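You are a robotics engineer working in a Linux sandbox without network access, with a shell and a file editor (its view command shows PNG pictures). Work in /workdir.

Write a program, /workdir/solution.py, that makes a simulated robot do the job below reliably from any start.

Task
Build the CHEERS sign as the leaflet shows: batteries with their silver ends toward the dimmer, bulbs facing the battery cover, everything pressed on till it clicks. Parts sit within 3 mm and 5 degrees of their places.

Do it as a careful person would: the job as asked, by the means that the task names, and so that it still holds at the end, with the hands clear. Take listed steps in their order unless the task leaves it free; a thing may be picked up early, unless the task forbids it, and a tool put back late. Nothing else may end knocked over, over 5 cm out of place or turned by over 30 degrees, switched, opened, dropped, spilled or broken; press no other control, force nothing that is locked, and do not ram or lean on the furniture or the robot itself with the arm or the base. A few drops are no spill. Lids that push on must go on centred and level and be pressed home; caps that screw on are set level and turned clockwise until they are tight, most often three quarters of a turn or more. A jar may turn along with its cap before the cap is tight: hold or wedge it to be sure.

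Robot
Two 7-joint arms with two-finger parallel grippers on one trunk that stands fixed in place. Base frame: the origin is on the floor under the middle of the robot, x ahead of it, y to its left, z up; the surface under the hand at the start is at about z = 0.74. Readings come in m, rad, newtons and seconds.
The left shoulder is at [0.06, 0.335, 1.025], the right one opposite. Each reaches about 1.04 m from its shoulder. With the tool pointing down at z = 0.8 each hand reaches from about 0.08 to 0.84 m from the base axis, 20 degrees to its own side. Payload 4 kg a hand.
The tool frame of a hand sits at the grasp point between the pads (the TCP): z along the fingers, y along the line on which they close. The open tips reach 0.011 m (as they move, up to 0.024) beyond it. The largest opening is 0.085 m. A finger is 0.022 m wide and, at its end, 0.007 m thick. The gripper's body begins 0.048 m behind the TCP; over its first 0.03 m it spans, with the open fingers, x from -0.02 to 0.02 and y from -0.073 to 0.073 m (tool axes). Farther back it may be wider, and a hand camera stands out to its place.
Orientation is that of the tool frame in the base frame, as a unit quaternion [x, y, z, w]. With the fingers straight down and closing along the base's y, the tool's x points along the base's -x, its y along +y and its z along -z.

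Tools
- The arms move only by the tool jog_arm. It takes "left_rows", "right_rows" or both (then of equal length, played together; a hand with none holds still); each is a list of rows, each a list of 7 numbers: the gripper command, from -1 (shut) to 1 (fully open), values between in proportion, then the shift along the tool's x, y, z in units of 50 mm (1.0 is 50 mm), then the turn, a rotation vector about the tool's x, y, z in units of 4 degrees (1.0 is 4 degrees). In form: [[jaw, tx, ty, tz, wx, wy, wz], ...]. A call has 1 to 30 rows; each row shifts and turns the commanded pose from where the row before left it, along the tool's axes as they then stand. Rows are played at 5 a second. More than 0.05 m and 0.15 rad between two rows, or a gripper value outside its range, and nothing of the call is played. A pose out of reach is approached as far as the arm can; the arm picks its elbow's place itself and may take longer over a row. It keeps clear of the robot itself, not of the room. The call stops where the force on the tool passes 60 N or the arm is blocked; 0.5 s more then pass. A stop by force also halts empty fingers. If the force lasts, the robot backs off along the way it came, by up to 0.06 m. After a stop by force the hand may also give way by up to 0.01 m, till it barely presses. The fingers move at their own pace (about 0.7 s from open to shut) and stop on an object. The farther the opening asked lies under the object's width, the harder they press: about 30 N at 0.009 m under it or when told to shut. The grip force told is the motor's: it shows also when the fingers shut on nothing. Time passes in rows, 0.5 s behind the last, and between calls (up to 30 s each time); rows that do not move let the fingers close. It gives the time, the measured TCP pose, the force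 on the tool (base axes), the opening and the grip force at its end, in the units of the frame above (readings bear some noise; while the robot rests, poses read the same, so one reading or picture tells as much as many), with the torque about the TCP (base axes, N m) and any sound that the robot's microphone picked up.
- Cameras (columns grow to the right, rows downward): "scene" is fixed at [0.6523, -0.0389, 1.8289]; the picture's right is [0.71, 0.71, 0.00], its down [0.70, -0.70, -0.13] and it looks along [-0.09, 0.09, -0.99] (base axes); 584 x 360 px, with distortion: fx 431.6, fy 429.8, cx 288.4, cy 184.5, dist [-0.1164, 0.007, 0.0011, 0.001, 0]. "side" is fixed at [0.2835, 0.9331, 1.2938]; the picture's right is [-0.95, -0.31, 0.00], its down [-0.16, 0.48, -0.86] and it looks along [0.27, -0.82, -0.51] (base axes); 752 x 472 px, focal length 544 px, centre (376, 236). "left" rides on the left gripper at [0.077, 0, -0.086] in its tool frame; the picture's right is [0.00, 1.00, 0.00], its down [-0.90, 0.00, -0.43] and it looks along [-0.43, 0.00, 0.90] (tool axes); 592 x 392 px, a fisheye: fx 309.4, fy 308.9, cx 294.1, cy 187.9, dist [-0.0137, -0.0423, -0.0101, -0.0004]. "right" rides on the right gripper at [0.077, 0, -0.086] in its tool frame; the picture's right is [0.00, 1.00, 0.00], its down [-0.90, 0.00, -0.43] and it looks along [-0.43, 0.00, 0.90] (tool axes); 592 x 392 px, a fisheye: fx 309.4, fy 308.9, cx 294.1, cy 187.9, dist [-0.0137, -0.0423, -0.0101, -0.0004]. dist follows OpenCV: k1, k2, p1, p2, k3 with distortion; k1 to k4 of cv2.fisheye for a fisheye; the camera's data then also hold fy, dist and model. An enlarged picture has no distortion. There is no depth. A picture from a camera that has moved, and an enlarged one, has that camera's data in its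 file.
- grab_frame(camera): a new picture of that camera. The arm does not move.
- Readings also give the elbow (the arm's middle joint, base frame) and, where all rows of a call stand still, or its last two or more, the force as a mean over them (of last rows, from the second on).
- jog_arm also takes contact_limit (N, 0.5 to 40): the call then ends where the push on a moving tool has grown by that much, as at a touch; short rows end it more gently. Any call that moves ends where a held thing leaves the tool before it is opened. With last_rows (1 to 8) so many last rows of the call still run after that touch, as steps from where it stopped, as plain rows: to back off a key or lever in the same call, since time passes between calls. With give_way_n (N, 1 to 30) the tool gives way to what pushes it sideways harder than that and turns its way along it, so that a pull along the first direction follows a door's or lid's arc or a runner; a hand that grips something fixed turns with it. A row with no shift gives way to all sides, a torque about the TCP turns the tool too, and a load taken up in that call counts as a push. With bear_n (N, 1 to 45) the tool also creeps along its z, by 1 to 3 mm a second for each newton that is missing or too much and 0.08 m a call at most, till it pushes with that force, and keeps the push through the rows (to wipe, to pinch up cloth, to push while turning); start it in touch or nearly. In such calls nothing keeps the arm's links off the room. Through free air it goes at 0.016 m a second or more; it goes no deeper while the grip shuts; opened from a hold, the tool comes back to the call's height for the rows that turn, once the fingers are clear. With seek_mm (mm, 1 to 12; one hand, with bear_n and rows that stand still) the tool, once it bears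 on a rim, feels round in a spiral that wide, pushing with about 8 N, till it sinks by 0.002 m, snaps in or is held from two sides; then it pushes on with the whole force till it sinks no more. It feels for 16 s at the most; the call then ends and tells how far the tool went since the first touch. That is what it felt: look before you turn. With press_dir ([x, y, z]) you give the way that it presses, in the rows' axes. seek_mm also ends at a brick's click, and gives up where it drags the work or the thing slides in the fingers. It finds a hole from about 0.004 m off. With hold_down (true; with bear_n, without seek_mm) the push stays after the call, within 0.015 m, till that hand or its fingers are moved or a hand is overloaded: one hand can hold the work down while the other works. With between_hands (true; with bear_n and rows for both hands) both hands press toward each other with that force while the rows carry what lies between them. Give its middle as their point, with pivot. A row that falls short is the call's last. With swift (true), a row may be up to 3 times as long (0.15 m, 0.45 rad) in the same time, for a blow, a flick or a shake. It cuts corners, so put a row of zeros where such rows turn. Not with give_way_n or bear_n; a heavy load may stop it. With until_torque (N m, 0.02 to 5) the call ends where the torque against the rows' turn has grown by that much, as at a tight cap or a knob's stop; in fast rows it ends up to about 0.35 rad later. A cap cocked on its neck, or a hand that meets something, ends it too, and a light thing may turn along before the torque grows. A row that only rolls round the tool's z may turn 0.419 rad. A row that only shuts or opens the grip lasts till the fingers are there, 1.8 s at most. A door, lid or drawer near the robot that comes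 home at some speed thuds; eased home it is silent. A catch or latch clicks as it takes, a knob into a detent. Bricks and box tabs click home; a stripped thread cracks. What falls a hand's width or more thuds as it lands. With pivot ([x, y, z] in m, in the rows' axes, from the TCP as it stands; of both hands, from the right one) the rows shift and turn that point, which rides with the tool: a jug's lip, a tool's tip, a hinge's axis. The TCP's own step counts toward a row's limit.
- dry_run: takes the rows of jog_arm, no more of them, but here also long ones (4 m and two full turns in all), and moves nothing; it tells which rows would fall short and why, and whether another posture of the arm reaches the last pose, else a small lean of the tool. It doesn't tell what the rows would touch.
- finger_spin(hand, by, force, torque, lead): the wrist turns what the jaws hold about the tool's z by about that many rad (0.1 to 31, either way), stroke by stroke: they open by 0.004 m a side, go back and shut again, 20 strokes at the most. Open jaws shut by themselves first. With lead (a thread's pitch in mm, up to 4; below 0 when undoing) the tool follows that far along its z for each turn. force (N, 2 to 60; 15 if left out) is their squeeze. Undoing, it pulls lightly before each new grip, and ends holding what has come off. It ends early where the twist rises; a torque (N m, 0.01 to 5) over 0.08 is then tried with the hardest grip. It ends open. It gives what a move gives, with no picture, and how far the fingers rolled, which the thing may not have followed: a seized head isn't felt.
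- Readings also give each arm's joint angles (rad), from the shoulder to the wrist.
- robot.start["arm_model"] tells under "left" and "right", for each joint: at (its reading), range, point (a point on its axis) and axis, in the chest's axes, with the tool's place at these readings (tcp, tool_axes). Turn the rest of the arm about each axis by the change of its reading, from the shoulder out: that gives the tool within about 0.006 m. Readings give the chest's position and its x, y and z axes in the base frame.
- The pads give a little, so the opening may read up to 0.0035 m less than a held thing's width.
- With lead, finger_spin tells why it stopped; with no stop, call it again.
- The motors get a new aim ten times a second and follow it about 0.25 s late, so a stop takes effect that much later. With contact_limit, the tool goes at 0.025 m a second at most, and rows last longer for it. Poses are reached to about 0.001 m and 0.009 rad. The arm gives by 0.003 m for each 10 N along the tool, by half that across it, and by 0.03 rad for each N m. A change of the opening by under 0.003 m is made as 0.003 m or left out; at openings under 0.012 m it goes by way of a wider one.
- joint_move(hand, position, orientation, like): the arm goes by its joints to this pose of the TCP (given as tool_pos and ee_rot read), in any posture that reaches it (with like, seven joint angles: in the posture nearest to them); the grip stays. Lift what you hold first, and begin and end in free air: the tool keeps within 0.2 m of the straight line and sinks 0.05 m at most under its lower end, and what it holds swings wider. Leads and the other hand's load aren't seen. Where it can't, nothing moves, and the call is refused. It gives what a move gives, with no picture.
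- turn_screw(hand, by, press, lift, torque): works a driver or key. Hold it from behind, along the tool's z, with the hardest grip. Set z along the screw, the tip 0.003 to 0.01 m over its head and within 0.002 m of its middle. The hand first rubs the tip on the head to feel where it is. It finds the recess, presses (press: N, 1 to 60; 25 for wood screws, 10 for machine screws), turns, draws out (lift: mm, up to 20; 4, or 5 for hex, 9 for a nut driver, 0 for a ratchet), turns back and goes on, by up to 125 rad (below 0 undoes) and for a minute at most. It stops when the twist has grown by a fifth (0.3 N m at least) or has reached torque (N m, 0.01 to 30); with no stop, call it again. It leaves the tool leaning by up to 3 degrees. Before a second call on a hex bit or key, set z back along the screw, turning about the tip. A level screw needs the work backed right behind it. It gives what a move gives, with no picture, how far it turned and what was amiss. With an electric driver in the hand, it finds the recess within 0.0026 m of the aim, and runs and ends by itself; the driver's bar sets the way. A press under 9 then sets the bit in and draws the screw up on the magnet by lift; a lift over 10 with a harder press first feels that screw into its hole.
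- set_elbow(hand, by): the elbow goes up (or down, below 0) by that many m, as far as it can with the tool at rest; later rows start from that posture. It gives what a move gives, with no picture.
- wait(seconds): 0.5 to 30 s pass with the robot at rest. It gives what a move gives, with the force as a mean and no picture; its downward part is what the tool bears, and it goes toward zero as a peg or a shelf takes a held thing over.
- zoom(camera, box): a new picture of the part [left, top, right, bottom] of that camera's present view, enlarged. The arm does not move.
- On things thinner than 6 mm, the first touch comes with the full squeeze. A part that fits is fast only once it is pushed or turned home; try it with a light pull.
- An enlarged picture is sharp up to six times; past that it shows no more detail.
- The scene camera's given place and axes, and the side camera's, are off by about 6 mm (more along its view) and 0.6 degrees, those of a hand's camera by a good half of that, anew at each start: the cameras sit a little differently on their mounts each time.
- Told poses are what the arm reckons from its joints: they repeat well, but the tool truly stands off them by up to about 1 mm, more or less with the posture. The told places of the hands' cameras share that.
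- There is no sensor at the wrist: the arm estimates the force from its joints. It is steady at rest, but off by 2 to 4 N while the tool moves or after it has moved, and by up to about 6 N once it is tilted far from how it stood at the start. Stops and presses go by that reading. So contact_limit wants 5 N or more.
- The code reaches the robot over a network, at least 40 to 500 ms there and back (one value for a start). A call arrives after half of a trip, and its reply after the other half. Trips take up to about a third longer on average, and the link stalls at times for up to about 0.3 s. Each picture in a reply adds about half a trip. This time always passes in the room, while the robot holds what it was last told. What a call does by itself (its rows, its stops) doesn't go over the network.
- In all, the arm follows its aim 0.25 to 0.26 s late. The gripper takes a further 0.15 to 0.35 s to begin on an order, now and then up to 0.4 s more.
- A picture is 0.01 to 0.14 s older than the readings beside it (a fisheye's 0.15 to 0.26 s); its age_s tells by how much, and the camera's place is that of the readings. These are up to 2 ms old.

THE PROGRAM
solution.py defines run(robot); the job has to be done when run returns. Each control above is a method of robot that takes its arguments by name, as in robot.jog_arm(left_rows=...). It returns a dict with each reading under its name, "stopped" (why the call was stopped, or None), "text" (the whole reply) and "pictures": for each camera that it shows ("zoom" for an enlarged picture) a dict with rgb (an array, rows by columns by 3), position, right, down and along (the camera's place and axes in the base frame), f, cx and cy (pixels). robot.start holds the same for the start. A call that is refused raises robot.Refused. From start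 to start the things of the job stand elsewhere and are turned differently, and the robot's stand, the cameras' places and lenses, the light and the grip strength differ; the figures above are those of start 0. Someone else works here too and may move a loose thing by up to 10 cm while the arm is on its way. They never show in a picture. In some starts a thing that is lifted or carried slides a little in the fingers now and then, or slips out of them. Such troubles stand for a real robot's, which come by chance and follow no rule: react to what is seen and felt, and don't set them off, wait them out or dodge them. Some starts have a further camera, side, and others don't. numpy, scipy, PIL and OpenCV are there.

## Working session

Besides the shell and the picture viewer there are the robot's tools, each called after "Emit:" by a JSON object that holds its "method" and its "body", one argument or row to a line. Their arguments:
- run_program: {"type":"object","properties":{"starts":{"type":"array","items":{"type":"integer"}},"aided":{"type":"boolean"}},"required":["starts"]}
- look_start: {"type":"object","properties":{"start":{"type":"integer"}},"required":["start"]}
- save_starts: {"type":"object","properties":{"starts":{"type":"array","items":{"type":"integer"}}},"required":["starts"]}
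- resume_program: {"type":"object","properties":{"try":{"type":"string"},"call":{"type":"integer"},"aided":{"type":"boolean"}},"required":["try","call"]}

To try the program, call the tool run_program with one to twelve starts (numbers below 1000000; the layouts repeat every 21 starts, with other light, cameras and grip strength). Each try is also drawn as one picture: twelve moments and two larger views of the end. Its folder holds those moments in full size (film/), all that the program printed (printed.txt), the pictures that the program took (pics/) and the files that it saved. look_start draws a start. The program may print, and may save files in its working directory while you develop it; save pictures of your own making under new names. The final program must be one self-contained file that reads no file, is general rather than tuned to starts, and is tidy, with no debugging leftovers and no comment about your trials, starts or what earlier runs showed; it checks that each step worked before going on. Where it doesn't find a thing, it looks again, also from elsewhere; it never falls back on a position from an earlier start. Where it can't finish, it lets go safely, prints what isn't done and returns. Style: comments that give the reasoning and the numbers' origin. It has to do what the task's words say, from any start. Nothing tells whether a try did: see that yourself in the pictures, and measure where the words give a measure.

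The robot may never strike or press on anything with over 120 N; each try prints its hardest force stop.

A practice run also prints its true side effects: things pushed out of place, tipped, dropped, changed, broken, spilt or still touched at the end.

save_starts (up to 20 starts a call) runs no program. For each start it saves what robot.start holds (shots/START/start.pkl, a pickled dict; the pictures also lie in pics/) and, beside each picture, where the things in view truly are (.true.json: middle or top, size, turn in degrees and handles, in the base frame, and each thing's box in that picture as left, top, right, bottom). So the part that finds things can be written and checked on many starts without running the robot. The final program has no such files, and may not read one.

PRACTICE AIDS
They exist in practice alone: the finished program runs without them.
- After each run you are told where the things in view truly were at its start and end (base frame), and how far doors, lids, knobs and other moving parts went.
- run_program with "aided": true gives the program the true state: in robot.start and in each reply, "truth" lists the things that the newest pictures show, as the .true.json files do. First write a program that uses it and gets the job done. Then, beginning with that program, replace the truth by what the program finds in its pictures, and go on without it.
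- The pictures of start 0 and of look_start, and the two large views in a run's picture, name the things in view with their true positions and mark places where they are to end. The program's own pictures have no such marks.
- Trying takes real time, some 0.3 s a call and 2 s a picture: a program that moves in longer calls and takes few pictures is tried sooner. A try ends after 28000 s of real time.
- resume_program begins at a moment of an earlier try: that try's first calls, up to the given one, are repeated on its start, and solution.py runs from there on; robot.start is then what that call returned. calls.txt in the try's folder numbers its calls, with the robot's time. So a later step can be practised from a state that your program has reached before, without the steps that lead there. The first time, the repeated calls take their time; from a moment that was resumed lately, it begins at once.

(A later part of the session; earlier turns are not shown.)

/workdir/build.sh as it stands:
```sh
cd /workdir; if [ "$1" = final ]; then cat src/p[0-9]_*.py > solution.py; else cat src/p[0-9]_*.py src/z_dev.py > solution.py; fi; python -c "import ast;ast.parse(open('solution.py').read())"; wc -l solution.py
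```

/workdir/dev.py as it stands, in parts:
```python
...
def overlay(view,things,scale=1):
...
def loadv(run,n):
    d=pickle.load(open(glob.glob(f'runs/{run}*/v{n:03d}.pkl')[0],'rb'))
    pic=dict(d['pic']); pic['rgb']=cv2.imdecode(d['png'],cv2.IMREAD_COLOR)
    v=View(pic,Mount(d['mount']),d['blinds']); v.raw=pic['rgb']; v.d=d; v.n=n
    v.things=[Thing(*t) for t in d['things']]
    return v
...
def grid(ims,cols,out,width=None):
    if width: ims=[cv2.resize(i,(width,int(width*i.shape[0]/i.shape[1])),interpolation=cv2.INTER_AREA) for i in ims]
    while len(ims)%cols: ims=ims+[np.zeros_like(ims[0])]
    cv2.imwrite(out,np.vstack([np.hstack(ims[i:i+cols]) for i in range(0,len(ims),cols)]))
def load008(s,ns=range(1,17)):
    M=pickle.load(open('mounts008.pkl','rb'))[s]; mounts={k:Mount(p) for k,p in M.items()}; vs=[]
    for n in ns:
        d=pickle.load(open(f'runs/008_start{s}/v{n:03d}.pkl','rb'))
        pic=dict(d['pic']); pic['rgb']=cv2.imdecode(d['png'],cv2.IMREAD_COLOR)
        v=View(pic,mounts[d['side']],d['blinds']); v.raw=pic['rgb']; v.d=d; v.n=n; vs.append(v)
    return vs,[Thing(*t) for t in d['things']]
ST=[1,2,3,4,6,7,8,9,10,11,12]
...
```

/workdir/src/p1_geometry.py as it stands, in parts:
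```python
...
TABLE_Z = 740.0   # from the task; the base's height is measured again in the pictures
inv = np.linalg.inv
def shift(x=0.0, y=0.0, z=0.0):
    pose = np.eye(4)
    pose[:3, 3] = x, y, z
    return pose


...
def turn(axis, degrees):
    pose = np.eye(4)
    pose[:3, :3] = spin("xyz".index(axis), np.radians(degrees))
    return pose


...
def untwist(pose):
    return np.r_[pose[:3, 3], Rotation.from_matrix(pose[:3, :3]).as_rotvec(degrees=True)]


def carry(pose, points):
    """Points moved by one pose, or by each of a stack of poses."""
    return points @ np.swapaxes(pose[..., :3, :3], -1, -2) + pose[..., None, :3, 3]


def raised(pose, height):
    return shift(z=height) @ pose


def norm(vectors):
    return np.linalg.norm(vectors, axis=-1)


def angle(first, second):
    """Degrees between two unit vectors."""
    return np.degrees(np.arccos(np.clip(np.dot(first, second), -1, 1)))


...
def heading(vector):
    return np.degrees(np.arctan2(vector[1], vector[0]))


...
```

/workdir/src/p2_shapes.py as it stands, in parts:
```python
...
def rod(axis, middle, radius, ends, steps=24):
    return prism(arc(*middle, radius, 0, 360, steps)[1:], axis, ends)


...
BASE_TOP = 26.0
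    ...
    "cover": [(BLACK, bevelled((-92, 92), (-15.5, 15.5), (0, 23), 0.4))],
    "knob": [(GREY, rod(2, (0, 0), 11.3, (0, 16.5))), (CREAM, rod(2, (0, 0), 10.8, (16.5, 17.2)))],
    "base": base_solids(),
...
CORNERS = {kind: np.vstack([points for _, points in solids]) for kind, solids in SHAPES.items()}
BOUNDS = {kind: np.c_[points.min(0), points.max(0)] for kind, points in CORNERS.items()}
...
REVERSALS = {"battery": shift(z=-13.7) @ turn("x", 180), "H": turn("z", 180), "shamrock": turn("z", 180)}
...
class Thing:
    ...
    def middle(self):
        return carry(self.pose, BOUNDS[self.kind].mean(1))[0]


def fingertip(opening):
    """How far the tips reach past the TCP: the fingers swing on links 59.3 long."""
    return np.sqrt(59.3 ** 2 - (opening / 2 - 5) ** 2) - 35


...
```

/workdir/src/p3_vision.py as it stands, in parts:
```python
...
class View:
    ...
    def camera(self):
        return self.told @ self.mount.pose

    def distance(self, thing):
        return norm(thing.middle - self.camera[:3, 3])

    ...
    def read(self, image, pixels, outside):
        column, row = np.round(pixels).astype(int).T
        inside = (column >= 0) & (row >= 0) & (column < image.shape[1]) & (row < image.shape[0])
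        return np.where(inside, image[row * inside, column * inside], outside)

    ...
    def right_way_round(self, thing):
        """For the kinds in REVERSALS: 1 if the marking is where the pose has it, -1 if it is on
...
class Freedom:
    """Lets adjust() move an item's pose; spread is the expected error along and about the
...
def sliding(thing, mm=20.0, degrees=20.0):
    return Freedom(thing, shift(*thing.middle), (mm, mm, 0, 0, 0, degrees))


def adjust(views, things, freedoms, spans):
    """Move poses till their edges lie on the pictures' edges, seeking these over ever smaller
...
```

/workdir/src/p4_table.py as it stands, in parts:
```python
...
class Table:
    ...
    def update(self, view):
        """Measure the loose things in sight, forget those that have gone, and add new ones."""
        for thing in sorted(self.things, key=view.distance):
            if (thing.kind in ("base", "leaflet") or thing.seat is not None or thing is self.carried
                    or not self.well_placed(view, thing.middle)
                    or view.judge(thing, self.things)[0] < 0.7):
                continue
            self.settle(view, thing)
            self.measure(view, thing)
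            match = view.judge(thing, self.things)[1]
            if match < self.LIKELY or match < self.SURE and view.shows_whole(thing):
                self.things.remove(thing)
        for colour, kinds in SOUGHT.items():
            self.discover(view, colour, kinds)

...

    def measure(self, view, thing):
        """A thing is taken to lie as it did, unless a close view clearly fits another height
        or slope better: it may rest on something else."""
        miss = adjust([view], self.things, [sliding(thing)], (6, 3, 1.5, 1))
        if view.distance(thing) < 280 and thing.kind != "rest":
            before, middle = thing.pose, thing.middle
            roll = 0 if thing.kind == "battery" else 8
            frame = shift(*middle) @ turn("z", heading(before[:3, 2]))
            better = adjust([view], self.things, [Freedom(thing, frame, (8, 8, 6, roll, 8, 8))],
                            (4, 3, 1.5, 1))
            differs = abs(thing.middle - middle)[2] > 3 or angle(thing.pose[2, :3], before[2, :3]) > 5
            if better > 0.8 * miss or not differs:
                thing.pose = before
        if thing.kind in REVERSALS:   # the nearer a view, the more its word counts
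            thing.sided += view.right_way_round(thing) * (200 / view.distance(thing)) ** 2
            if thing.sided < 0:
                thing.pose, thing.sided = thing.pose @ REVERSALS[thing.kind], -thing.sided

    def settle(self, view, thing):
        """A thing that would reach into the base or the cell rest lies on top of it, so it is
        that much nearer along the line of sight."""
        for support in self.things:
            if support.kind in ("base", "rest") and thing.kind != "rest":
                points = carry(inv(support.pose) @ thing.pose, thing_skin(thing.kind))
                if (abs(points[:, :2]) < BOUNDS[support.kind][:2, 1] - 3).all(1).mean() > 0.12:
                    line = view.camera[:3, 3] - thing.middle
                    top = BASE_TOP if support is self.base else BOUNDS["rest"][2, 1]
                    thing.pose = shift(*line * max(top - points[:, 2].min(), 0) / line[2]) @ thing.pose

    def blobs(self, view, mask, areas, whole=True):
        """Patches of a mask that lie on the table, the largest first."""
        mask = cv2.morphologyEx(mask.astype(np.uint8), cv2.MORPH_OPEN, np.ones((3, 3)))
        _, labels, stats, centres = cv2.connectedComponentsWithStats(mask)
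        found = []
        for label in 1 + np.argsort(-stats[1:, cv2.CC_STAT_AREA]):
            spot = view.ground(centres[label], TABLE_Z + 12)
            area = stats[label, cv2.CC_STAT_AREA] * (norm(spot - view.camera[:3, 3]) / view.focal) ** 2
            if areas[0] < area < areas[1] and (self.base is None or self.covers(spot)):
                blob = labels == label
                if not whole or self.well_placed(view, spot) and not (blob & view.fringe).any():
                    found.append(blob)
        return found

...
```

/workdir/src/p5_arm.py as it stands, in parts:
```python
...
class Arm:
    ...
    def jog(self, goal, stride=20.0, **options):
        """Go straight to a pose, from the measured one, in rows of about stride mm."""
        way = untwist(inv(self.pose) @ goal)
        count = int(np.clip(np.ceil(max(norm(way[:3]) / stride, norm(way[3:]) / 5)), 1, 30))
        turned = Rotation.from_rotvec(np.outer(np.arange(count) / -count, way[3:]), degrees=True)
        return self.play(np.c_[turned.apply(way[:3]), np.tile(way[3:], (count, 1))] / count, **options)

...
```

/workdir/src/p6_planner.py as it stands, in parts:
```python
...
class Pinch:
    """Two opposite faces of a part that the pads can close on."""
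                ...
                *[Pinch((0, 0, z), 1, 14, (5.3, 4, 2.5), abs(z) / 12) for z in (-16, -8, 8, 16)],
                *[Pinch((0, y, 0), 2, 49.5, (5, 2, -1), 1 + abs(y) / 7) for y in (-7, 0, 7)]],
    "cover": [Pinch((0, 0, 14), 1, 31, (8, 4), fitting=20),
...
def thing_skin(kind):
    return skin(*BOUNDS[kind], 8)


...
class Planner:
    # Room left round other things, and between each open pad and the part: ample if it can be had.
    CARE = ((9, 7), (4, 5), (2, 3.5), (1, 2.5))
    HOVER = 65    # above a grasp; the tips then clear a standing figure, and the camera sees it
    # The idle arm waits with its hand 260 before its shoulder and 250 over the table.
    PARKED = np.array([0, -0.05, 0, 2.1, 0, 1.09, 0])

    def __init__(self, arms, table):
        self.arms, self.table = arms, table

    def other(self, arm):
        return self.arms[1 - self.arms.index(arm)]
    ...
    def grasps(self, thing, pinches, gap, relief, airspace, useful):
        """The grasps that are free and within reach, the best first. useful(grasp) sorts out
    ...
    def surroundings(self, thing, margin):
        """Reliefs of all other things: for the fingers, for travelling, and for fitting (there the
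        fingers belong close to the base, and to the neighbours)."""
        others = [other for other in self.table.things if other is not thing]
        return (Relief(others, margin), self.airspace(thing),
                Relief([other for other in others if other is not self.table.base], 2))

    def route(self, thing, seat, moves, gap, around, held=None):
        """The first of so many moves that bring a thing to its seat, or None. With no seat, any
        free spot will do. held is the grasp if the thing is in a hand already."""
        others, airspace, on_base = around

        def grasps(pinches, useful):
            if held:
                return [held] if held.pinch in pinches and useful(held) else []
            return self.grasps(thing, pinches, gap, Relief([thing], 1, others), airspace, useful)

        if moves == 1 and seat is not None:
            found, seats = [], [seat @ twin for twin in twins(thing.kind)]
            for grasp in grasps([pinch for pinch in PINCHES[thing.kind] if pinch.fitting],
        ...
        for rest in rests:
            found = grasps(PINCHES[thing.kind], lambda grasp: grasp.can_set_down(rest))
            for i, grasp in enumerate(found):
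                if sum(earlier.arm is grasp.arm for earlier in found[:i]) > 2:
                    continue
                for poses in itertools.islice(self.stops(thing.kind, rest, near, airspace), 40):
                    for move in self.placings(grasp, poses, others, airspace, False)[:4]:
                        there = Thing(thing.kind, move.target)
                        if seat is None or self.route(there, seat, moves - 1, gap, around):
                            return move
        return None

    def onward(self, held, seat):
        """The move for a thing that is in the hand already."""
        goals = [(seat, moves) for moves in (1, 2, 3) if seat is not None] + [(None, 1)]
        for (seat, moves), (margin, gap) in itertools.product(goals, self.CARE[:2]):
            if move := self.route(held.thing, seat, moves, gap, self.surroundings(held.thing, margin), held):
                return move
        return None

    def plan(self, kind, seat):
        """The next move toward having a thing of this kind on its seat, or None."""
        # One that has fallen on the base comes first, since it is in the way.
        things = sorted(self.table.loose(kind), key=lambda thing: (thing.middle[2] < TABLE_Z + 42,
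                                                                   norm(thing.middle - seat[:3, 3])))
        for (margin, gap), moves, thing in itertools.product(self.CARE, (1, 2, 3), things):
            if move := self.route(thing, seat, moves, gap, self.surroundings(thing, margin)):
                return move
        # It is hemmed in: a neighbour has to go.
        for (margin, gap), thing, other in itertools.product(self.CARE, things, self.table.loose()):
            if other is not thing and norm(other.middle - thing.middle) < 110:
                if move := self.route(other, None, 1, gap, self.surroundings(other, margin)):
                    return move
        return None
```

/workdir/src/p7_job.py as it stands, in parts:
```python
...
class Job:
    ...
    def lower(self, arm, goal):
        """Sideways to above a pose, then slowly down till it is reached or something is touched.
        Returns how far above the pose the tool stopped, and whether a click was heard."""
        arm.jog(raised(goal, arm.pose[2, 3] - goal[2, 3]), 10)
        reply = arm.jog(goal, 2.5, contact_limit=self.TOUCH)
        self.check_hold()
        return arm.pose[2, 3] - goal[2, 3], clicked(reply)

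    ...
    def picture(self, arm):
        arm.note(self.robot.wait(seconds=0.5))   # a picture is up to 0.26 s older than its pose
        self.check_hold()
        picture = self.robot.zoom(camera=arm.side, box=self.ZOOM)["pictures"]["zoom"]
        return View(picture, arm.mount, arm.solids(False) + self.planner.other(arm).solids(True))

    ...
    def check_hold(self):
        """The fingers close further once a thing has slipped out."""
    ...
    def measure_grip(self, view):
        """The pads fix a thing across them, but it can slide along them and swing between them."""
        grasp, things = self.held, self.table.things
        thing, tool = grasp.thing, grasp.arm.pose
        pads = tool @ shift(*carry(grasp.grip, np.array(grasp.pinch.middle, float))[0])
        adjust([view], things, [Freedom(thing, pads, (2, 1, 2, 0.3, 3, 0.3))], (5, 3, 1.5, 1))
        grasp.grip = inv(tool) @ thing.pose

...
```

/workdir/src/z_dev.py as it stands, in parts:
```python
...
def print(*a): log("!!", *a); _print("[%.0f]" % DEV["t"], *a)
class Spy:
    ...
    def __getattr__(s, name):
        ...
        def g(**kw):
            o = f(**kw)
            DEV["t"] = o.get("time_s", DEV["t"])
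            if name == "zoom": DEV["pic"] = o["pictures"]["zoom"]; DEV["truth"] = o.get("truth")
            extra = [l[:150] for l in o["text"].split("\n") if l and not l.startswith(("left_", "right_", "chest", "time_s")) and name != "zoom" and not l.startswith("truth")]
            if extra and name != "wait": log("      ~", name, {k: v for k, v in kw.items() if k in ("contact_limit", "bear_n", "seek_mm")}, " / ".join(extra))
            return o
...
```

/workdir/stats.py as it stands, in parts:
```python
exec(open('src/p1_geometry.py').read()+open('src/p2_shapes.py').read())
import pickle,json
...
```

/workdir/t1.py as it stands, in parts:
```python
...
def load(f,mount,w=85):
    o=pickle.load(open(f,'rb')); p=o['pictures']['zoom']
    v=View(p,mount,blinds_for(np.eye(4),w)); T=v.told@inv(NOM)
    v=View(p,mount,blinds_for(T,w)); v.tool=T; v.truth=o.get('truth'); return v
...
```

```bash
cd /workdir && python - <<'EOF'
s=open('src/p4_table.py').read()
a=s.index('    def measure(self'); b=s.index('    def blobs(self')
s=s[:a]+'''    def measure(self, view, thing):
        """A thing lies flat on what is under it. One picture tells heights badly, so only one that
        is perched on something, or fits poorly, may take another height and slope."""
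        perched = self.settle(view, thing)
        miss = adjust([view], self.things, [sliding(thing)], (6, 3, 1.5, 1))
        if view.distance(thing) < 280 and thing.kind != "rest" and (perched or miss > 1):
            before, middle = thing.pose, thing.middle
            roll = 0 if thing.kind == "battery" else 8
            frame = shift(*middle) @ turn("z", heading(before[:3, 2]))
            better = adjust([view], self.things, [Freedom(thing, frame, (8, 8, 6, roll, 8, 8))],
                            (4, 3, 1.5, 1))
            if better > 0.75 * miss or angle(thing.pose[2, :3], before[2, :3]) < 4:
                thing.pose = before
            self.set_height(view, thing, max(thing.bottom, TABLE_Z))
        if thing.kind in REVERSALS:   # the nearer a view, the more its word counts
            thing.sided += view.right_way_round(thing) * (200 / view.distance(thing)) ** 2
            if thing.sided < 0:
                thing.pose, thing.sided = thing.pose @ REVERSALS[thing.kind], -thing.sided

    def settle(self, view, thing):
        """Put a thing on the table, or on the base or the cell rest if it would reach into them.
        Returns whether it is on one of these two."""
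        floor = 0
        for support in self.things:
            if support.kind in ("base", "rest") and thing.kind != "rest":
                points = carry(inv(support.pose) @ thing.pose, thing_skin(thing.kind))
                if (abs(points[:, :2]) < BOUNDS[support.kind][:2, 1] - 3).all(1).mean() > 0.12:
                    floor = max(floor, BASE_TOP if support is self.base else BOUNDS["rest"][2, 1])
        self.set_height(view, thing, TABLE_Z + floor)
        return floor > 0

    @staticmethod
    def set_height(view, thing, bottom):
        """Move a thing along the line of sight, so that it keeps its place in the picture."""
        line = view.camera[:3, 3] - thing.middle
        thing.pose = shift(*line * (bottom - thing.bottom) / line[2]) @ thing.pose

'''+s[b:]
s=s.replace("                self.settle(view, thing)\n","").replace("            self.settle(view, thing)\n            self.measure","            self.measure")
open('src/p4_table.py','w').write(s)

s=open('src/p2_shapes.py').read()
s=s.replace('''BOUNDS[self.kind].mean(1))[0]

''','''BOUNDS[self.kind].mean(1))[0]

    @property
    def bottom(self):
        return carry(self.pose, CORNERS[self.kind])[:, 2].min()

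''').replace("rod(2, (0, 0), 10.8, (16.5","rod(2, (0, 0), 11.15, (16.5")
open('src/p2_shapes.py','w').write(s)

s=open('src/p6_planner.py').read()
s=s.replace("*[Pinch((0, y, 0), 2, 49.5, (5, 2, -1), 1 + abs(y) / 7) for y in (-7, 0, 7)]]","*[Pinch((0, y, 0.3), 2, 50, (5.3, 3.5), 2 + abs(y) / 5) for y in (-5, 0, 5)]]")
s=s.replace('''    CARE = ((9, 7), (4, 5), (2, 3.5), (1, 2.5))
''','''    # The third figure is the greatest cost of a pinch that is allowed: a tight spot is the lesser evil.
    CARE = ((9, 7, 1.9), (4, 5, 1.9), (2, 3.5, 1.9), (4, 5, 9), (2, 3.5, 9), (1, 2.5, 9))
''')
s=s.replace("def route(self, thing, seat, moves, gap, around, held=None):","def route(self, thing, seat, moves, care, around, held=None):")
s=s.replace('''        others, airspace, on_base = around
''','''        (_, gap, dearest), (others, airspace, on_base) = care, around
''').replace("            return self.grasps(thing, pinches, gap, Relief","            pinches = [pinch for pinch in pinches if pinch.cost <= dearest]\n            return self.grasps(thing, pinches, gap, Relief")
s=s.replace("moves - 1, gap, around)","moves - 1, care, around)")
s=s.replace("for (seat, moves), (margin, gap) in itertools.product(goals, self.CARE[:2]):","for (seat, moves), care in itertools.product(goals, self.CARE[:2]):").replace("moves, gap, self.surroundings(held.thing, margin), held)","moves, care, self.surroundings(held.thing, care[0]), held)")
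s=s.replace("for (margin, gap), moves, thing in","for care, moves, thing in").replace("moves, gap, self.surroundings(thing, margin))","moves, care, self.surroundings(thing, care[0]))")
s=s.replace("for (margin, gap), thing, other in","for care, thing, other in").replace("1, gap, self.surroundings(other, margin))","1, care, self.surroundings(other, care[0]))")
open('src/p6_planner.py','w').write(s)

s=open('src/p7_job.py').read()
s=s.replace('''        arm.jog(raised(goal, arm.pose[2, 3] - goal[2, 3]), 10)
        reply = arm.jog(goal, 2.5, contact_limit=self.TOUCH)
        self.check_hold()
''','''        height = arm.pose[2, 3] - goal[2, 3]
        arm.jog(raised(goal, height), 10)
        # A long descent strays by up to 1.5, so it is aimed again shortly before the end.
        for stop in (25, 0)[height < 40:]:
            reply = arm.jog(raised(goal, stop), 2.5, contact_limit=self.TOUCH)
            if reply["stopped"]:
                break
        self.check_hold()
''')
s=s.replace('''        adjust([view], things, [Freedom(thing, pads, (2, 1, 2, 0.3, 3, 0.3))], (5, 3, 1.5, 1))
        grasp.grip''','''        before, middle = thing.pose, thing.middle
        # Its depth between the pads is known better from the grasp than from the picture, so that
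        # is set free only if the thing has plainly moved.
        miss = adjust([view], things, [Freedom(thing, pads, (2, 1, 0, 0.3, 3, 0.3))], (5, 3, 1.5, 1))
        if norm(thing.middle - middle) > 2 or miss > 1:
            thing.pose = before
            adjust([view], things, [Freedom(thing, pads, (4, 1, 4, 0.3, 8, 0.3))], (9, 5, 3, 1.5, 1))
        grasp.grip''')
open('src/p7_job.py','w').write(s)
s=open('src/z_dev.py').read()
s=s.replace('("left_", "right_", "chest", "time_s")','("left_", "right_", "chest", "time_s", "left joints", "right joints")').replace('l[:150]','l.replace("the force on the tool changed by as much as was asked","touch")[:170]')
open('src/z_dev.py','w').write(s)
EOF
export OMP_NUM_THREADS=1; cat t3.py | head -60;  sh build.sh
```

```text
from dev import *
import truth
ORDER=[("battery",shift(x,y,37)@turn('y',90)) for x,y in HOLDERS]+[("cover",shift(*HOLDERS[1],26)),("knob",shift(*DIMMER,26))]+[(k,shift(*s,26)) for k,s in zip(["shamrock",*"CHEERS","shamrock"],SOCKETS)]
class R: pass
def sim(i,verbose=False,jit=0):
    r=R(); r.start=pickle.load(open(f'shots/{i}/start.pkl','rb'))
    arms=[Arm(r,'left'),Arm(r,'right')]; tb=Table(); tb.things=[tthing(t) for t in truth.things(i)]
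    for t in tb.things:
        if t.kind in FIGURES: t.pose=raised(t.pose,740-carry(t.pose,CORNERS[t.kind])[:,2].min())
    tb.base=next((t for t in tb.things if t.kind=='base'),None)
    if tb.base is None:
        tb.base=Thing('base',shift(605,150,740)@turn('z',-90)); tb.things+=[tb.base,Thing('rest',shift(715,150,740)@turn('z',-90))]
    if jit:
        rng=np.random.default_rng(jit+i)
        for t in tb.loose():
            for _ in range(20):
                a=rng.uniform(0,6.28); P=shift(*(t.middle+rng.uniform(0,100)*np.array([np.cos(a),np.sin(a),0])))@turn('z',rng.uniform(-40,40))@shift(*-t.middle)@t.pose
                if Relief([o for o in tb.things if o is not t],1).clearance(P,thing_skin(t.kind))>-3 and rng.random()<.3 and P[0,3]<tb.base.pose[0,3]+230: t.pose=P; break
    pl=Planner(arms,tb)
    for a in arms: a.joints=pl.PARKED
    out=[];t0=time.time();tmax=0;trav=0;nl=0
    for kind,seat in ORDER:
        s=kind[:3]+':'
        for n in range(6):
            t1=time.time(); m=pl.plan(kind,tb.base.pose@seat); tmax=max(tmax,time.time()-t1)
            if m is None: s+='FAIL'; break
            g=m.grasp; a=g.arm; o=pl.other(a)
            try:
                w=[o.joints]+pl.way(o,pl.PARKED,gripper_skin(85,0),pl.airspace()); o.joints=pl.PARKED; trav+=abs(np.diff(w,axis=0)).max(1).sum()
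                w=[a.joints]+pl.way(a,g.joints,g.skin,pl.airspace()); a.joints=g.joints; trav+=abs(np.diff(w,axis=0)).max(1).sum(); nl+=len(w)-1
                w=[a.joints]+pl.way(a,m.joints,g.laden_skin,pl.airspace(g.thing)); a.joints=m.joints; trav+=abs(np.diff(w,axis=0)).max(1).sum(); nl+=len(w)-1
            except Setback:
                s+='NOWAY'; print('noway',kind,a.side,'o',o.joints,'a',a.joints,'pick',g.joints,'put',m.joints,'\n',o.chain(o.joints)[1][0][[3,6,9]].round().tolist(),a.chain(a.joints)[1][0][[3,6,9]].round().tolist(),tb.base.pose[:2,3])
                return
            lean=np.degrees(np.arcsin(abs(g.tool[2,1])))
            s+=('' if g.thing.kind==kind else '('+g.thing.kind+')')+a.side[0].upper()+str(PINCHES[g.thing.kind].index(g.pinch))+('/%d'%round(lean) if lean>3 else '')+{7:'',5:'t',3.5:'T',2.5:'TT'}.get((g.opening-g.pinch.width)/2,'')
            if verbose: print(kind,a.side,g.pinch,'slant',round(slant(g.tool)),round(slant(m.target@inv(g.grip))),g.thing.middle,Thing(g.thing.kind,m.target).middle,g.joints,m.joints)
            g.thing.pose=m.target
            if m.final: g.thing.seat=seat; break
        out.append(s)
    print(i,' '.join(out),'| %.0fs max %.1f trav %.0f legs %d'%(time.time()-t0,tmax,trav/.33,nl),flush=True)
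if __name__=='__main__':
    for i in eval(sys.argv[1]): sim(i,len(sys.argv)>2 and sys.argv[2]=='v',int(sys.argv[3]) if len(sys.argv)>3 else 0)
1690 solution.py
```

Emit:
{"method": "run_program", "body": {
  "starts": [0],
  "aided": true
}}

```text
start 0: the program ran to its end; ended at 141 s after 61 calls; force stops 0; side effects: none; picture: runs/010_start0/film.png
truly, at the start (base frame, m): battery middle [0.633, 0.06, 0.747], turned -111.0 degrees; battery middle [0.577, 0.435, 0.747], turned 123.0 degrees; battery middle [0.438, 0.148, 0.747], turned -66.0 degrees; battery cover middle [0.729, 0.032, 0.751], turned 100.0 degrees; dimmer knob middle [0.463, 0.076, 0.749], turned 169.0 degrees; shamrock middle [0.475, -0.129, 0.751], turned -91.0 degrees; c letter middle [0.428, -0.022, 0.751], turned 163.0 degrees; h letter middle [0.661, 0.315, 0.751], turned -93.0 degrees; e letter middle [0.721, 0.402, 0.751], turned 33.0 degrees; e letter middle [0.58, -0.291, 0.751], turned -113.0 degrees; r letter middle [0.596, 0.516, 0.751], turned 72.0 degrees; s letter middle [0.423, 0.298, 0.751], turned -56.0 degrees; shamrock middle [0.345, -0.157, 0.751], turned 93.0 degrees; sign base middle [0.555, 0.15, 0.762], turned -90.0 degrees; cell rest middle [0.665, 0.15, 0.743], turned -90.0 degrees
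truly, at the end (base frame, m): battery middle [0.633, 0.06, 0.747], turned -111.0 degrees; battery middle [0.577, 0.435, 0.747], turned 123.0 degrees; battery middle [0.438, 0.148, 0.747], turned -66.0 degrees; battery cover middle [0.729, 0.032, 0.751], turned 100.0 degrees; dimmer knob middle [0.463, 0.076, 0.749], turned 169.0 degrees; shamrock middle [0.475, -0.129, 0.751], turned -91.0 degrees; c letter middle [0.428, -0.022, 0.751], turned 163.0 degrees; h letter middle [0.661, 0.315, 0.751], turned -93.0 degrees; e letter middle [0.721, 0.402, 0.751], turned 33.0 degrees; e letter middle [0.58, -0.291, 0.751], turned -113.0 degrees; r letter middle [0.596, 0.516, 0.751], turned 72.0 degrees; s letter middle [0.423, 0.298, 0.751], turned -56.0 degrees; shamrock middle [0.345, -0.157, 0.751], turned 93.0 degrees; sign base middle [0.555, 0.15, 0.762], turned -90.0 degrees; cell rest middle [0.665, 0.15, 0.743], turned -90.0 degrees
Traceback (most recent call last):
  File "solution.py", line 1688, in run
    try: _run(Spy(robot))
         ~~~~^^^^^^^^^^^^
  File "solution.py", line 1593, in run
    job.build(*to_do[0])
    ~~~~~~~~~^^^^^^^^^^^
  File "solution.py", line 1571, in build
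    self.persist(advance, 12)
    ~~~~~~~~~~~~^^^^^^^^^^^^^
  File "solution.py", line 1541, in persist
    return action()
  File "solution.py", line 1559, in advance
    self.take(move.grasp)
    ~~~~~~~~~^^^^^^^^^^^^
  File "solution.py", line 1627, in <lambda>
    setattr(cls, name, lambda *a, **k: h(f, *a, **k))
                                       ~^^^^^^^^^^^^
  File "solution.py", line 1667, in _
    f(job, g)
    ~^^^^^^^^
  File "solution.py", line 1456, in take
    if self.lower(arm, grasp.tool)[0] > 2:
       ~~~~~~~~~~^^^^^^^^^^^^^^^^^
  File "solution.py", line 1627, in <lambda>
    setattr(cls, name, lambda *a, **k: h(f, *a, **k))
                                       ~^^^^^^^^^^^^
  File "solution.py", line 1676, in _
    r = f(job, arm, goal); log("      lower h %.1f" % r[0], r[1], "err", (arm.pose - goal)[:2, 3], untwist(arm.pose @ inv(goal))[3:]); DEV["goal"] = goal; return r
  File "solution.py", line 1316, in lower
    for stop in (25, 0)[height < 40:]:
                ~~~~~~~^^^^^^^^^^^^^^
TypeError: slice indices must be integers or None or have an __index__ method
[141] END pictures 17
```

```bash
cd /workdir && sed -i 's/for stop in (25, 0)\[height < 40:\]:/for stop in (25, 0) if height > 40 else (0,):/' src/p7_job.py && sh build.sh
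```

```text
1690 solution.py
```

Emit:
{"method": "run_program", "body": {
  "starts": [0],
  "aided": true
}}

```text
start 0: the program ran to its end; ended at 612 s after 286 calls; force stops 0; side effects: none; picture: runs/011_start0/film.png
truly, at the start (base frame, m): battery middle [0.633, 0.06, 0.747], turned -111.0 degrees; battery middle [0.577, 0.435, 0.747], turned 123.0 degrees; battery middle [0.438, 0.148, 0.747], turned -66.0 degrees; battery cover middle [0.729, 0.032, 0.751], turned 100.0 degrees; dimmer knob middle [0.463, 0.076, 0.749], turned 169.0 degrees; shamrock middle [0.475, -0.129, 0.751], turned -91.0 degrees; c letter middle [0.428, -0.022, 0.751], turned 163.0 degrees; h letter middle [0.661, 0.315, 0.751], turned -93.0 degrees; e letter middle [0.721, 0.402, 0.751], turned 33.0 degrees; e letter middle [0.58, -0.291, 0.751], turned -113.0 degrees; r letter middle [0.596, 0.516, 0.751], turned 72.0 degrees; s letter middle [0.423, 0.298, 0.751], turned -56.0 degrees; shamrock middle [0.345, -0.157, 0.751], turned 93.0 degrees; sign base middle [0.555, 0.15, 0.762], turned -90.0 degrees; cell rest middle [0.665, 0.15, 0.743], turned -90.0 degrees
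truly, at the end (base frame, m): battery middle [0.633, 0.06, 0.747], turned -111.0 degrees; battery middle [0.405, 0.19, 0.747], turned 120.0 degrees; battery middle [0.531, 0.251, 0.777], turned -90.0 degrees; battery cover middle [0.729, 0.032, 0.751], turned 100.0 degrees; dimmer knob middle [0.463, 0.076, 0.749], turned 169.0 degrees; shamrock middle [0.475, -0.129, 0.751], turned -91.0 degrees; c letter middle [0.428, -0.022, 0.751], turned 163.0 degrees; h letter middle [0.661, 0.315, 0.751], turned -93.0 degrees; e letter middle [0.721, 0.402, 0.751], turned 33.0 degrees; e letter middle [0.58, -0.291, 0.751], turned -113.0 degrees; r letter middle [0.596, 0.516, 0.751], turned 72.0 degrees; s letter middle [0.423, 0.298, 0.751], turned -56.0 degrees; shamrock middle [0.345, -0.157, 0.751], turned 93.0 degrees; sign base middle [0.555, 0.15, 0.762], turned -90.0 degrees
[202] Setback: the battery has slid too far in the fingers
[215] Setback: the battery met something above the table
[223] Setback: the battery has slid too far in the fingers
[268] Setback: the battery has slid too far in the fingers
[298] Setback: the fingers met something on their way to the battery
[322] Setback: the battery has slid too far in the fingers
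[366] Setback: the battery has slid too far in the fingers
[411] Setback: the battery has slid too far in the fingers
[455] Setback: the battery has slid too far in the fingers
[499] Setback: the battery has slid too far in the fingers
[544] Setback: the battery has slid too far in the fingers
[588] Setback: the battery has slid too far in the fingers
[588] Not fitted: battery, battery, cover, knob, shamrock, C, H, E, E, R, S, shamrock
[612] END pictures 50
```

```bash
cd /workdir; cut -c1-170 runs/011_start0/log.txt | sed -n 16,85p
```

```text
[ 130.1] TAKE left battery [438.2 147.4 747. ] yaw -66.0 up [-1.  0.  0.] pinch 0 slant 0 lean 0 open 28
[ 138.6]    v17  base True [0. 0. 0. 0. 0. 0.] 0.20 0.55
[ 138.6]    v17  - lost knob [463.1  74.4 748.6] yaw 2.3 up [0. 0. 1.]
[ 138.6]    v17  + new knob [463.1  74.4 748.6] yaw -9.1 up [0. 0. 1.] 1.00 0.78
[ 147.7]       lower h 0.3 False err [-0.2  0.1] [ 0.4 -0.3  0.2]
[ 150.9]  FIT battery
[ 154.9]    v18  grip [-0.   0.2 19.3] d [-0.2  0.2  0. ] [0.  1.5 0. ] 0.40 0.92 w 14.0
[ 154.9]    v18  + new S [423.1 295.9 750.6] yaw -55.8 up [ 0.    1.   -0.03] 0.97 0.75
[ 162.2]       lower h -1.1 False err [ 0.9 -0.3] [-0.3 -0.2  0.5]
[ 163.3]    v19  grip [-0.1 -0.1 19.3] d [-0.  -0.3  0. ] [0.  0.1 0. ] 0.36 0.96 w 14.0
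[ 167.0]       ~ jog_arm {'contact_limit': 6} stopped in row 9 (left hand): touch; the commanded pose now lies on the row's line, as far along as the tool got
[ 167.0]       lower h 4.3 False err [0.2 1.4] [0.1 0.3 0.1]
[ 169.6]       ~ jog_arm {'bear_n': 25} heard: snap
[ 169.6]       press 25 {} True [ 0.3  0.9 -1.7]
[ 174.6]    v20  seated? [ 0.2  1.2 -0.1] [-1.1 -0.  -0.4] 0.74 0.99
[ 174.6] TAKE left battery [577.7 431.3 747. ] yaw 123.0 up [-1.  0.  0.] pinch 0 slant 8 lean 0 open 28
[ 188.8]       lower h 0.8 False err [-0.6  0.2] [ 0.  -0.  -0.1]
[ 192.1]  FIT battery
[ 201.7]    v22  grip [-2.9  0.4 19.9] d [-3.5  0.4 -1.1] [0.  0.5 0. ] 0.40 0.94 w 14.0
[ 201.7] !! Setback: the battery has slid too far in the fingers
[ 201.7]  PUT battery [405.6 188.1 747. ] yaw 120.0 up [-1.  0.  0.]
[ 210.6]    v23  grip [-0.1  0.9 21.5] d [2.8 0.5 1.6] [0.  0.7 0. ] 0.58 0.89 w 14.0
[ 215.0]       ~ jog_arm {'contact_limit': 6} stopped in row 12 (left hand): touch; the commanded pose now lies on the row's line, as far along as the tool got
[ 215.0]       lower h 43.1 False err [-0.1  0.4] [0.3 0.  0.1]
[ 215.0] !! Setback: the battery met something above the table
[ 215.0]  FIT battery
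[ 223.0]    v24  grip [-3.   0.5 20. ] d [-2.9 -0.4 -1.5] [ 0.  -0.6  0. ] 0.42 0.94 w 14.0
[ 223.0] !! Setback: the battery has slid too far in the fingers
[ 223.0]  PUT battery [405.6 187.9 747. ] yaw 120.0 up [-1.  0.  0.]
[ 231.8]    v25  grip [-0.3  0.9 21.5] d [2.8 0.3 1.5] [0.  0.7 0. ] 0.56 0.89 w 14.0
[ 240.3]       ~ jog_arm {'contact_limit': 6} stopped in row 11 (left hand): touch; the commanded pose now lies on the row's line, as far along as the tool got
[ 240.3]       lower h 3.6 False err [0.  0.1] [ 0.1 -0.3  0.2]
[ 243.3] TAKE left battery [405.6 187.9 747. ] yaw 120.0 up [-1.  0.  0.] pinch 0 slant 8 lean 0 open 28
[ 256.4]       lower h -0.4 False err [0.2 0.3] [ 0.  -0.2 -0.1]
[ 259.7]  FIT battery
[ 267.8]    v27  grip [-3.8  0.5 19. ] d [-3.9  0.5 -0.9] [0.  0.6 0. ] 0.36 0.94 w 13.6
[ 267.8] !! Setback: the battery has slid too far in the fingers
[ 267.8]  PUT battery [405.5 188.1 747. ] yaw 120.0 up [-1.  0.  0.]
[ 276.6]    v28  grip [-1.3  1.  20.7] d [2.5 0.5 1.6] [0.  0.6 0. ] 0.52 0.90 w 13.6
[ 285.0]       ~ jog_arm {'contact_limit': 6} stopped in row 11 (left hand): touch; the commanded pose now lies on the row's line, as far along as the tool got
[ 285.0]       lower h 3.8 False err [-0.9 -0.3] [ 0.2 -0.3  0.1]
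[ 288.4] TAKE left battery [405.5 188.1 747. ] yaw 120.0 up [-1.  0.  0.] pinch 0 slant 8 lean 0 open 28
[ 298.2]       ~ jog_arm {'contact_limit': 6} stopped in row 16 (left hand): touch; the commanded pose now lies on the row's line, as far along as the tool got
[ 298.2]       lower h 29.4 False err [ 0.7 -0.9] [-0.2  0.1 -0.1]
[ 298.2] !! Setback: the fingers met something on their way to the battery
[ 298.2] TAKE left battery [405.4 187.2 747. ] yaw 119.7 up [-1.  0.  0.] pinch 0 slant 8 lean 0 open 28
[ 311.2]       lower h 0.3 False err [-0.7 -0.2] [ 0.4  0.  -0.1]
[ 314.4]  FIT battery
[ 322.5]    v31  grip [-3.5  0.6 19.5] d [-3.7  0.6 -1. ] [0. 1. 0.] 0.40 0.94 w 13.6
[ 322.5] !! Setback: the battery has slid too far in the fingers
[ 322.5]  PUT battery [405.7 188.  747. ] yaw 120.0 up [-1.  0.  0.]
[ 331.3]    v32  grip [-0.7  0.7 21.2] d [2.8 0.1 1.6] [0.  0.8 0. ] 0.50 0.89 w 13.6
[ 339.5]       ~ jog_arm {'contact_limit': 6} stopped in row 10 (left hand): touch; the commanded pose now lies on the row's line, as far along as the tool got
[ 339.5]       lower h 4.1 False err [-0.8 -0.4] [-0.1 -0.  -0.1]
[ 342.5] TAKE left battery [405.7 188.  747. ] yaw 120.0 up [-1.  0.  0.] pinch 0 slant 8 lean 0 open 28
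[ 355.0]       lower h 0.3 False err [0.2 0.4] [ 0.   0.1 -0. ]
[ 358.0]  FIT battery
[ 366.1]    v34  grip [-3.3  0.6 19.7] d [-3.7  0.6 -0.9] [0.  0.8 0. ] 0.40 0.95 w 13.6
[ 366.1] !! Setback: the battery has slid too far in the fingers
[ 366.1]  PUT battery [405.8 188.2 747. ] yaw 120.0 up [-1.  0.  0.]
[ 375.0]    v35  grip [-0.6  0.8 21.1] d [2.7 0.2 1.4] [0.  0.8 0. ] 0.50 0.88 w 13.6
[ 383.4]       ~ jog_arm {'contact_limit': 6} stopped in row 11 (left hand): touch; the commanded pose now lies on the row's line, as far along as the tool got
[ 383.4]       lower h 3.9 False err [0.3 0.6] [-0.2 -0.  -0. ]
[ 386.4] TAKE left battery [405.8 188.2 747. ] yaw 120.0 up [-1.  0.  0.] pinch 0 slant 8 lean 0 open 28
[ 399.4]       lower h -0.1 False err [0.4 0.5] [ 0.2 -0.  -0.1]
[ 402.6]  FIT battery
[ 410.7]    v37  grip [-3.   0.6 19.3] d [-3.2  0.6 -0.9] [0. 1. 0.] 0.40 0.94 w 13.6
[ 410.7] !! Setback: the battery has slid too far in the fingers
[ 410.7]  PUT battery [405.7 188.6 747. ] yaw 120.0 up [-1.  0.  0.]
[ 419.5]    v38  grip [-0.8  1.  20.7] d [2.2 0.4 1.4] [0.  0.7 0. ] 0.52 0.89 w 13.6
```

```bash
cd /workdir && cat > sv.py <<'EOF'
# show views: python sv.py run n1,n2.. [crop]  -> raw + overlay after re-running nothing (state before the look), held thing posed by tool
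from dev import *
run=sys.argv[1]; ims=[]
for n in eval(sys.argv[2]):
    v=loadv(run,n); th=v.things
    if v.d['held']: i,g,m=v.d['held']; th[i].pose=v.d['tool']@g
    sc=2
    im=overlay(v,th,sc)
    if len(sys.argv)>3:
        x,y,w=eval(sys.argv[3]); im=im[y*sc:(y+w)*sc,x*sc:(x+w)*sc]
    cv2.putText(im,str(n),(5,25),0,.9,(0,255,255),2); ims.append(im)
c=min(len(ims),3 if len(ims) in(5,6,9) else 4); grid(ims,c,'v/a.png',min(1800//c,800))
EOF
export OMP_NUM_THREADS=1; python sv.py 011 18,22,23 146,250,300
```

```text
(no output)
```

View /workdir/v/a.png

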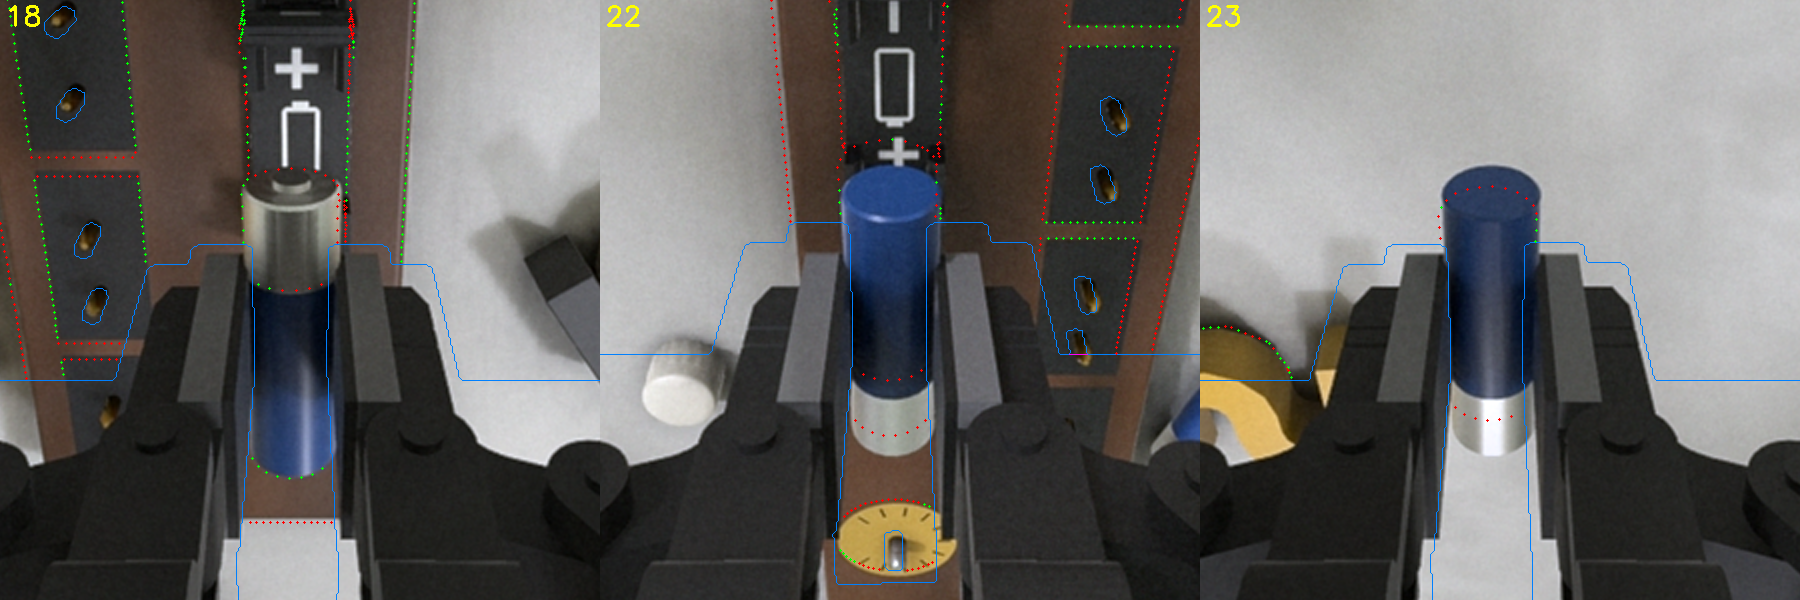

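```bash
cd /workdir && cat > t12.py <<'EOF'
from dev import *
NOM=None
for n in list(range(5,36)):
    d=pickle.load(open(f'runs/011_start0/v{n:03d}.pkl','rb')); p=d['pic']
    T=shift(*1000*np.array(p['position'])); T[:3,:3]=np.c_[p['right'],p['down'],p['along']]
    R=inv(d['tool'])@T
    if NOM is None: NOM=R; print(R)
    print(n,d['side'],untwist(R@inv(NOM)),p.get('age_s'),d['tool'][:3,3])
EOF
python t12.py; grep -n "" runs/011_start0/calls.txt | sed -n 84,96p | cut -c1-260
```

```text
[[  0.    -0.9   -0.43  77.47]
 [  1.     0.     0.     1.56]
 [ -0.    -0.43   0.9  -86.03]
 [  0.     0.     0.     1.  ]]
5 left [ 0.  0.  0.  0.  0. -0.] 0.154 [ 519.3  171.  1105.2]
6 left [ 0.9  -1.84 -0.62 -0.    0.01  0.04] 0.176 [559.  266.4 866.4]
7 left [ 0.23  0.19 -0.26 -0.01 -0.02  0.02] 0.158 [516.7 283.1 858.2]
8 left [-2.27 -0.9  -1.   -0.01 -0.25  0.01] 0.183 [561.3 290.2 866.3]
9 left [ 0.59 -0.74  0.99  0.16  0.05 -0.02] 0.156 [ 581.6  229.6 1005.5]
10 left [ 0.36 -0.42  0.71  0.03  0.04 -0.03] 0.179 [ 564.9  305.6 1005.2]
11 left [ 0.41 -0.05 -0.15 -0.01 -0.06 -0.04] 0.169 [ 615.6  171.  1041.8]
12 left [-0.43  0.17 -0.41  0.01 -0.1   0.01] 0.151 [ 614.8  468.6 1041.7]
13 left [-0.93  0.32 -0.43 -0.03 -0.07 -0.02] 0.169 [ 418.1  485.6 1053.5]
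14 left [ 0.6  -0.3  -0.3  -0.04 -0.03  0.01] 0.168 [ 420.   150.3 1053.6]
15 right [-1.01 -1.83 -0.1  -0.08 -0.07 -0.02] 0.234 [ 419.1 -194.4 1053.5]
16 right [-0.77 -1.78  0.08 -0.05 -0.05  0.01] 0.219 [ 615.  -207.4 1041.8]
17 left [ 0.87 -1.45 -0.16 -0.02  0.11 -0.01] 0.157 [438.4 147.2 831.1]
18 left [ 0.97 -1.7  -0.65  0.07  0.09 -0.03] 0.158 [532.1 251.3 860.8]
19 left [ 0.89 -2.26 -0.49  0.06  0.05 -0.  ] 0.172 [532.3 248.4 818.6]
20 left [ 0.99 -2.   -0.45  0.11  0.06 -0.07] 0.162 [531.5 248.9 847.1]
21 left [ 0.89 -1.23 -0.76  0.04  0.09 -0.02] 0.167 [579.2 429.4 831.9]
22 left [-2.56 -1.45 -0.82  0.05 -0.15  0.07] 0.168 [531.1 193.6 862.2]
23 left [ 1.   -0.99 -0.8   0.05  0.04  0.04] 0.173 [409.  183.6 831.3]
24 left [-2.79 -1.34 -0.65  0.08 -0.2   0.02] 0.176 [531.2 194.7 863.1]
25 left [ 0.76 -1.05 -0.77  0.01  0.02  0.06] 0.181 [409.1 183.4 831.3]
26 left [ 1.14 -0.97 -0.6   0.08  0.09  0.05] 0.153 [406.8 185.4 832. ]
27 left [-2.65 -1.44 -0.61  0.07 -0.17 -0.05] 0.169 [532.1 193.4 861.8]
28 left [ 0.77 -1.01 -0.76  0.08  0.04 -0.04] 0.161 [409.3 183.5 830.1]
29 left [ 1.06 -1.   -0.75  0.03  0.05  0.05] 0.18 [406.9 186.1 832.1]
30 left [ 0.86 -1.17 -0.87  0.06  0.14  0.07] 0.165 [406.9 185.3 832. ]
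31 left [-2.75 -1.29 -0.69  0.02 -0.24  0.06] 0.159 [532.2 193.8 861.4]
32 left [ 0.76 -1.25 -0.68  0.05  0.13 -0.04] 0.152 [409.1 182.9 831. ]
33 left [ 0.88 -1.1  -0.59 -0.02  0.12 -0.01] 0.165 [406.9 186.  832.1]
34 left [-2.79 -1.33 -0.63  0.02 -0.27  0.02] 0.177 [531.6 193.6 862.1]
35 left [ 0.62 -1.2  -0.7  -0.03 -0.02  0.  ] 0.163 [408.9 183.2 831.2]
84:84 179.9 s zoom
85:85 181.6 s jog_arm
86:86 182.4 s jog_arm
87:87 186.2 s jog_arm
88:88 188.8 s jog_arm
89:89 190.2 s jog_arm
90:90 192.1 s jog_arm
91:91 200.6 s joint_move
92:92 201.7 s wait
93:93 201.8 s zoom
94:94 209.5 s joint_move
95:95 210.6 s wait
96:96 210.7 s zoom
```

```bash
cd /workdir && cat > t13.py <<'EOF'
from dev import *
NOM=shift(77,0,-86)@turn('y',-25.45)@turn('z',90)
R=[]
for s in ST:
    vs,things=load008(s,range(1,11)); base=next(t for t in things if t.kind=='base'); b0=base.pose.copy()
    R+=[untwist(inv(NOM)@inv(v.d['tool'])@v.told) for v in vs]
    line=[]
    for mode in 'ab':
        for sl in (vs[:4],vs[4:8]):
            m=sl[0].mount; m.pose=np.eye(4); base.pose=b0.copy()
            if mode=='b':
                for v in sl: v.told=v.d['tool']@NOM
            r=adjust(sl,things,[Freedom(base, shift(*base.middle), (10, 10, 0, 0, 0, 3)),Freedom(m, np.eye(4), (4, 4, 6, 0.4, 0.4, 0.4))],(12, 8, 5, 3, 1.5, 1))
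            b1=base.pose.copy(); dev=[]
            for v in sl:
                base.pose=b1.copy(); adjust([v],things,[sliding(base,3,1)],(3,1.5,1)); dev.append(norm(untwist(inv(b1)@base.pose)[:2]))
            line.append('%s %.2f dev %.2f base %s'%(mode,r,np.mean(dev),untwist(inv(b0)@b1)[[0,1]]))
    print(s,' | '.join(line))
print(np.mean(R,0),np.std(R,0))
EOF
export OMP_NUM_THREADS=1; python t13.py
```

```text
1 a 0.49 dev 0.09 base [-0.38  0.28] | a 0.54 dev 0.25 base [ 1.58 -2.61] | b 0.52 dev 0.17 base [0.02 0.69] | b 0.50 dev 0.10 base [ 0.7  -0.82]
2 a 0.51 dev 0.12 base [0.12 0.2 ] | a 0.55 dev 0.18 base [1.17 0.45] | b 0.53 dev 0.20 base [-0.05  0.48] | b 0.56 dev 0.20 base [0.56 0.13]
3 a 0.52 dev 0.07 base [-0.4  -0.52] | a 0.52 dev 0.13 base [0.13 2.4 ] | b 0.50 dev 0.06 base [-0.29 -0.22] | b 0.53 dev 0.19 base [-0.49  0.01]
4 a 0.54 dev 0.10 base [-0.73 -0.13] | a 0.61 dev 0.28 base [-0.57  0.93] | b 0.53 dev 0.11 base [-0.56 -0.12] | b 0.64 dev 0.43 base [-0.71  1.67]
6 a 0.51 dev 0.10 base [-0.58  1.23] | a 0.54 dev 0.09 base [ 0.34 -1.38] | b 0.54 dev 0.21 base [-0.11  1.91] | b 0.56 dev 0.15 base [0.08 1.06]
7 a 0.54 dev 0.07 base [0.18 0.6 ] | a 0.56 dev 0.21 base [-1.08 -0.76] | b 0.61 dev 0.32 base [0.18 0.22] | b 0.57 dev 0.21 base [-0.23  0.22]
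8 a 0.51 dev 0.24 base [ 0.83 -0.08] | a 0.49 dev 0.13 base [-1.18  1.26] | b 0.52 dev 0.18 base [0.16 0.07] | b 0.50 dev 0.07 base [0.07 0.28]
9 a 0.55 dev 0.18 base [0.93 0.78] | a 0.56 dev 0.21 base [-0.74 -0.65] | b 0.54 dev 0.12 base [0.06 0.02] | b 0.56 dev 0.19 base [-0.24  0.  ]
10 a 0.53 dev 0.10 base [0.17 0.91] | a 0.54 dev 0.16 base [0.6  1.07] | b 0.51 dev 0.03 base [0.21 1.56] | b 0.54 dev 0.10 base [-0.16  0.08]
11 a 0.53 dev 0.19 base [0.05 0.64] | a 0.64 dev 0.47 base [0.82 0.99] | b 0.52 dev 0.13 base [-0.23  0.48] | b 0.59 dev 0.21 base [ 0.17 -0.9 ]
12 a 0.53 dev 0.12 base [-0.3  1.9] | a 0.59 dev 0.34 base [-1.41  0.16] | b 0.56 dev 0.12 base [-0.98  1.44] | b 0.60 dev 0.40 base [0.07 0.08]
[-0.05  0.15  0.05 -0.04  0.    0.02] [0.8  0.78 1.14 0.06 0.07 0.07]
```

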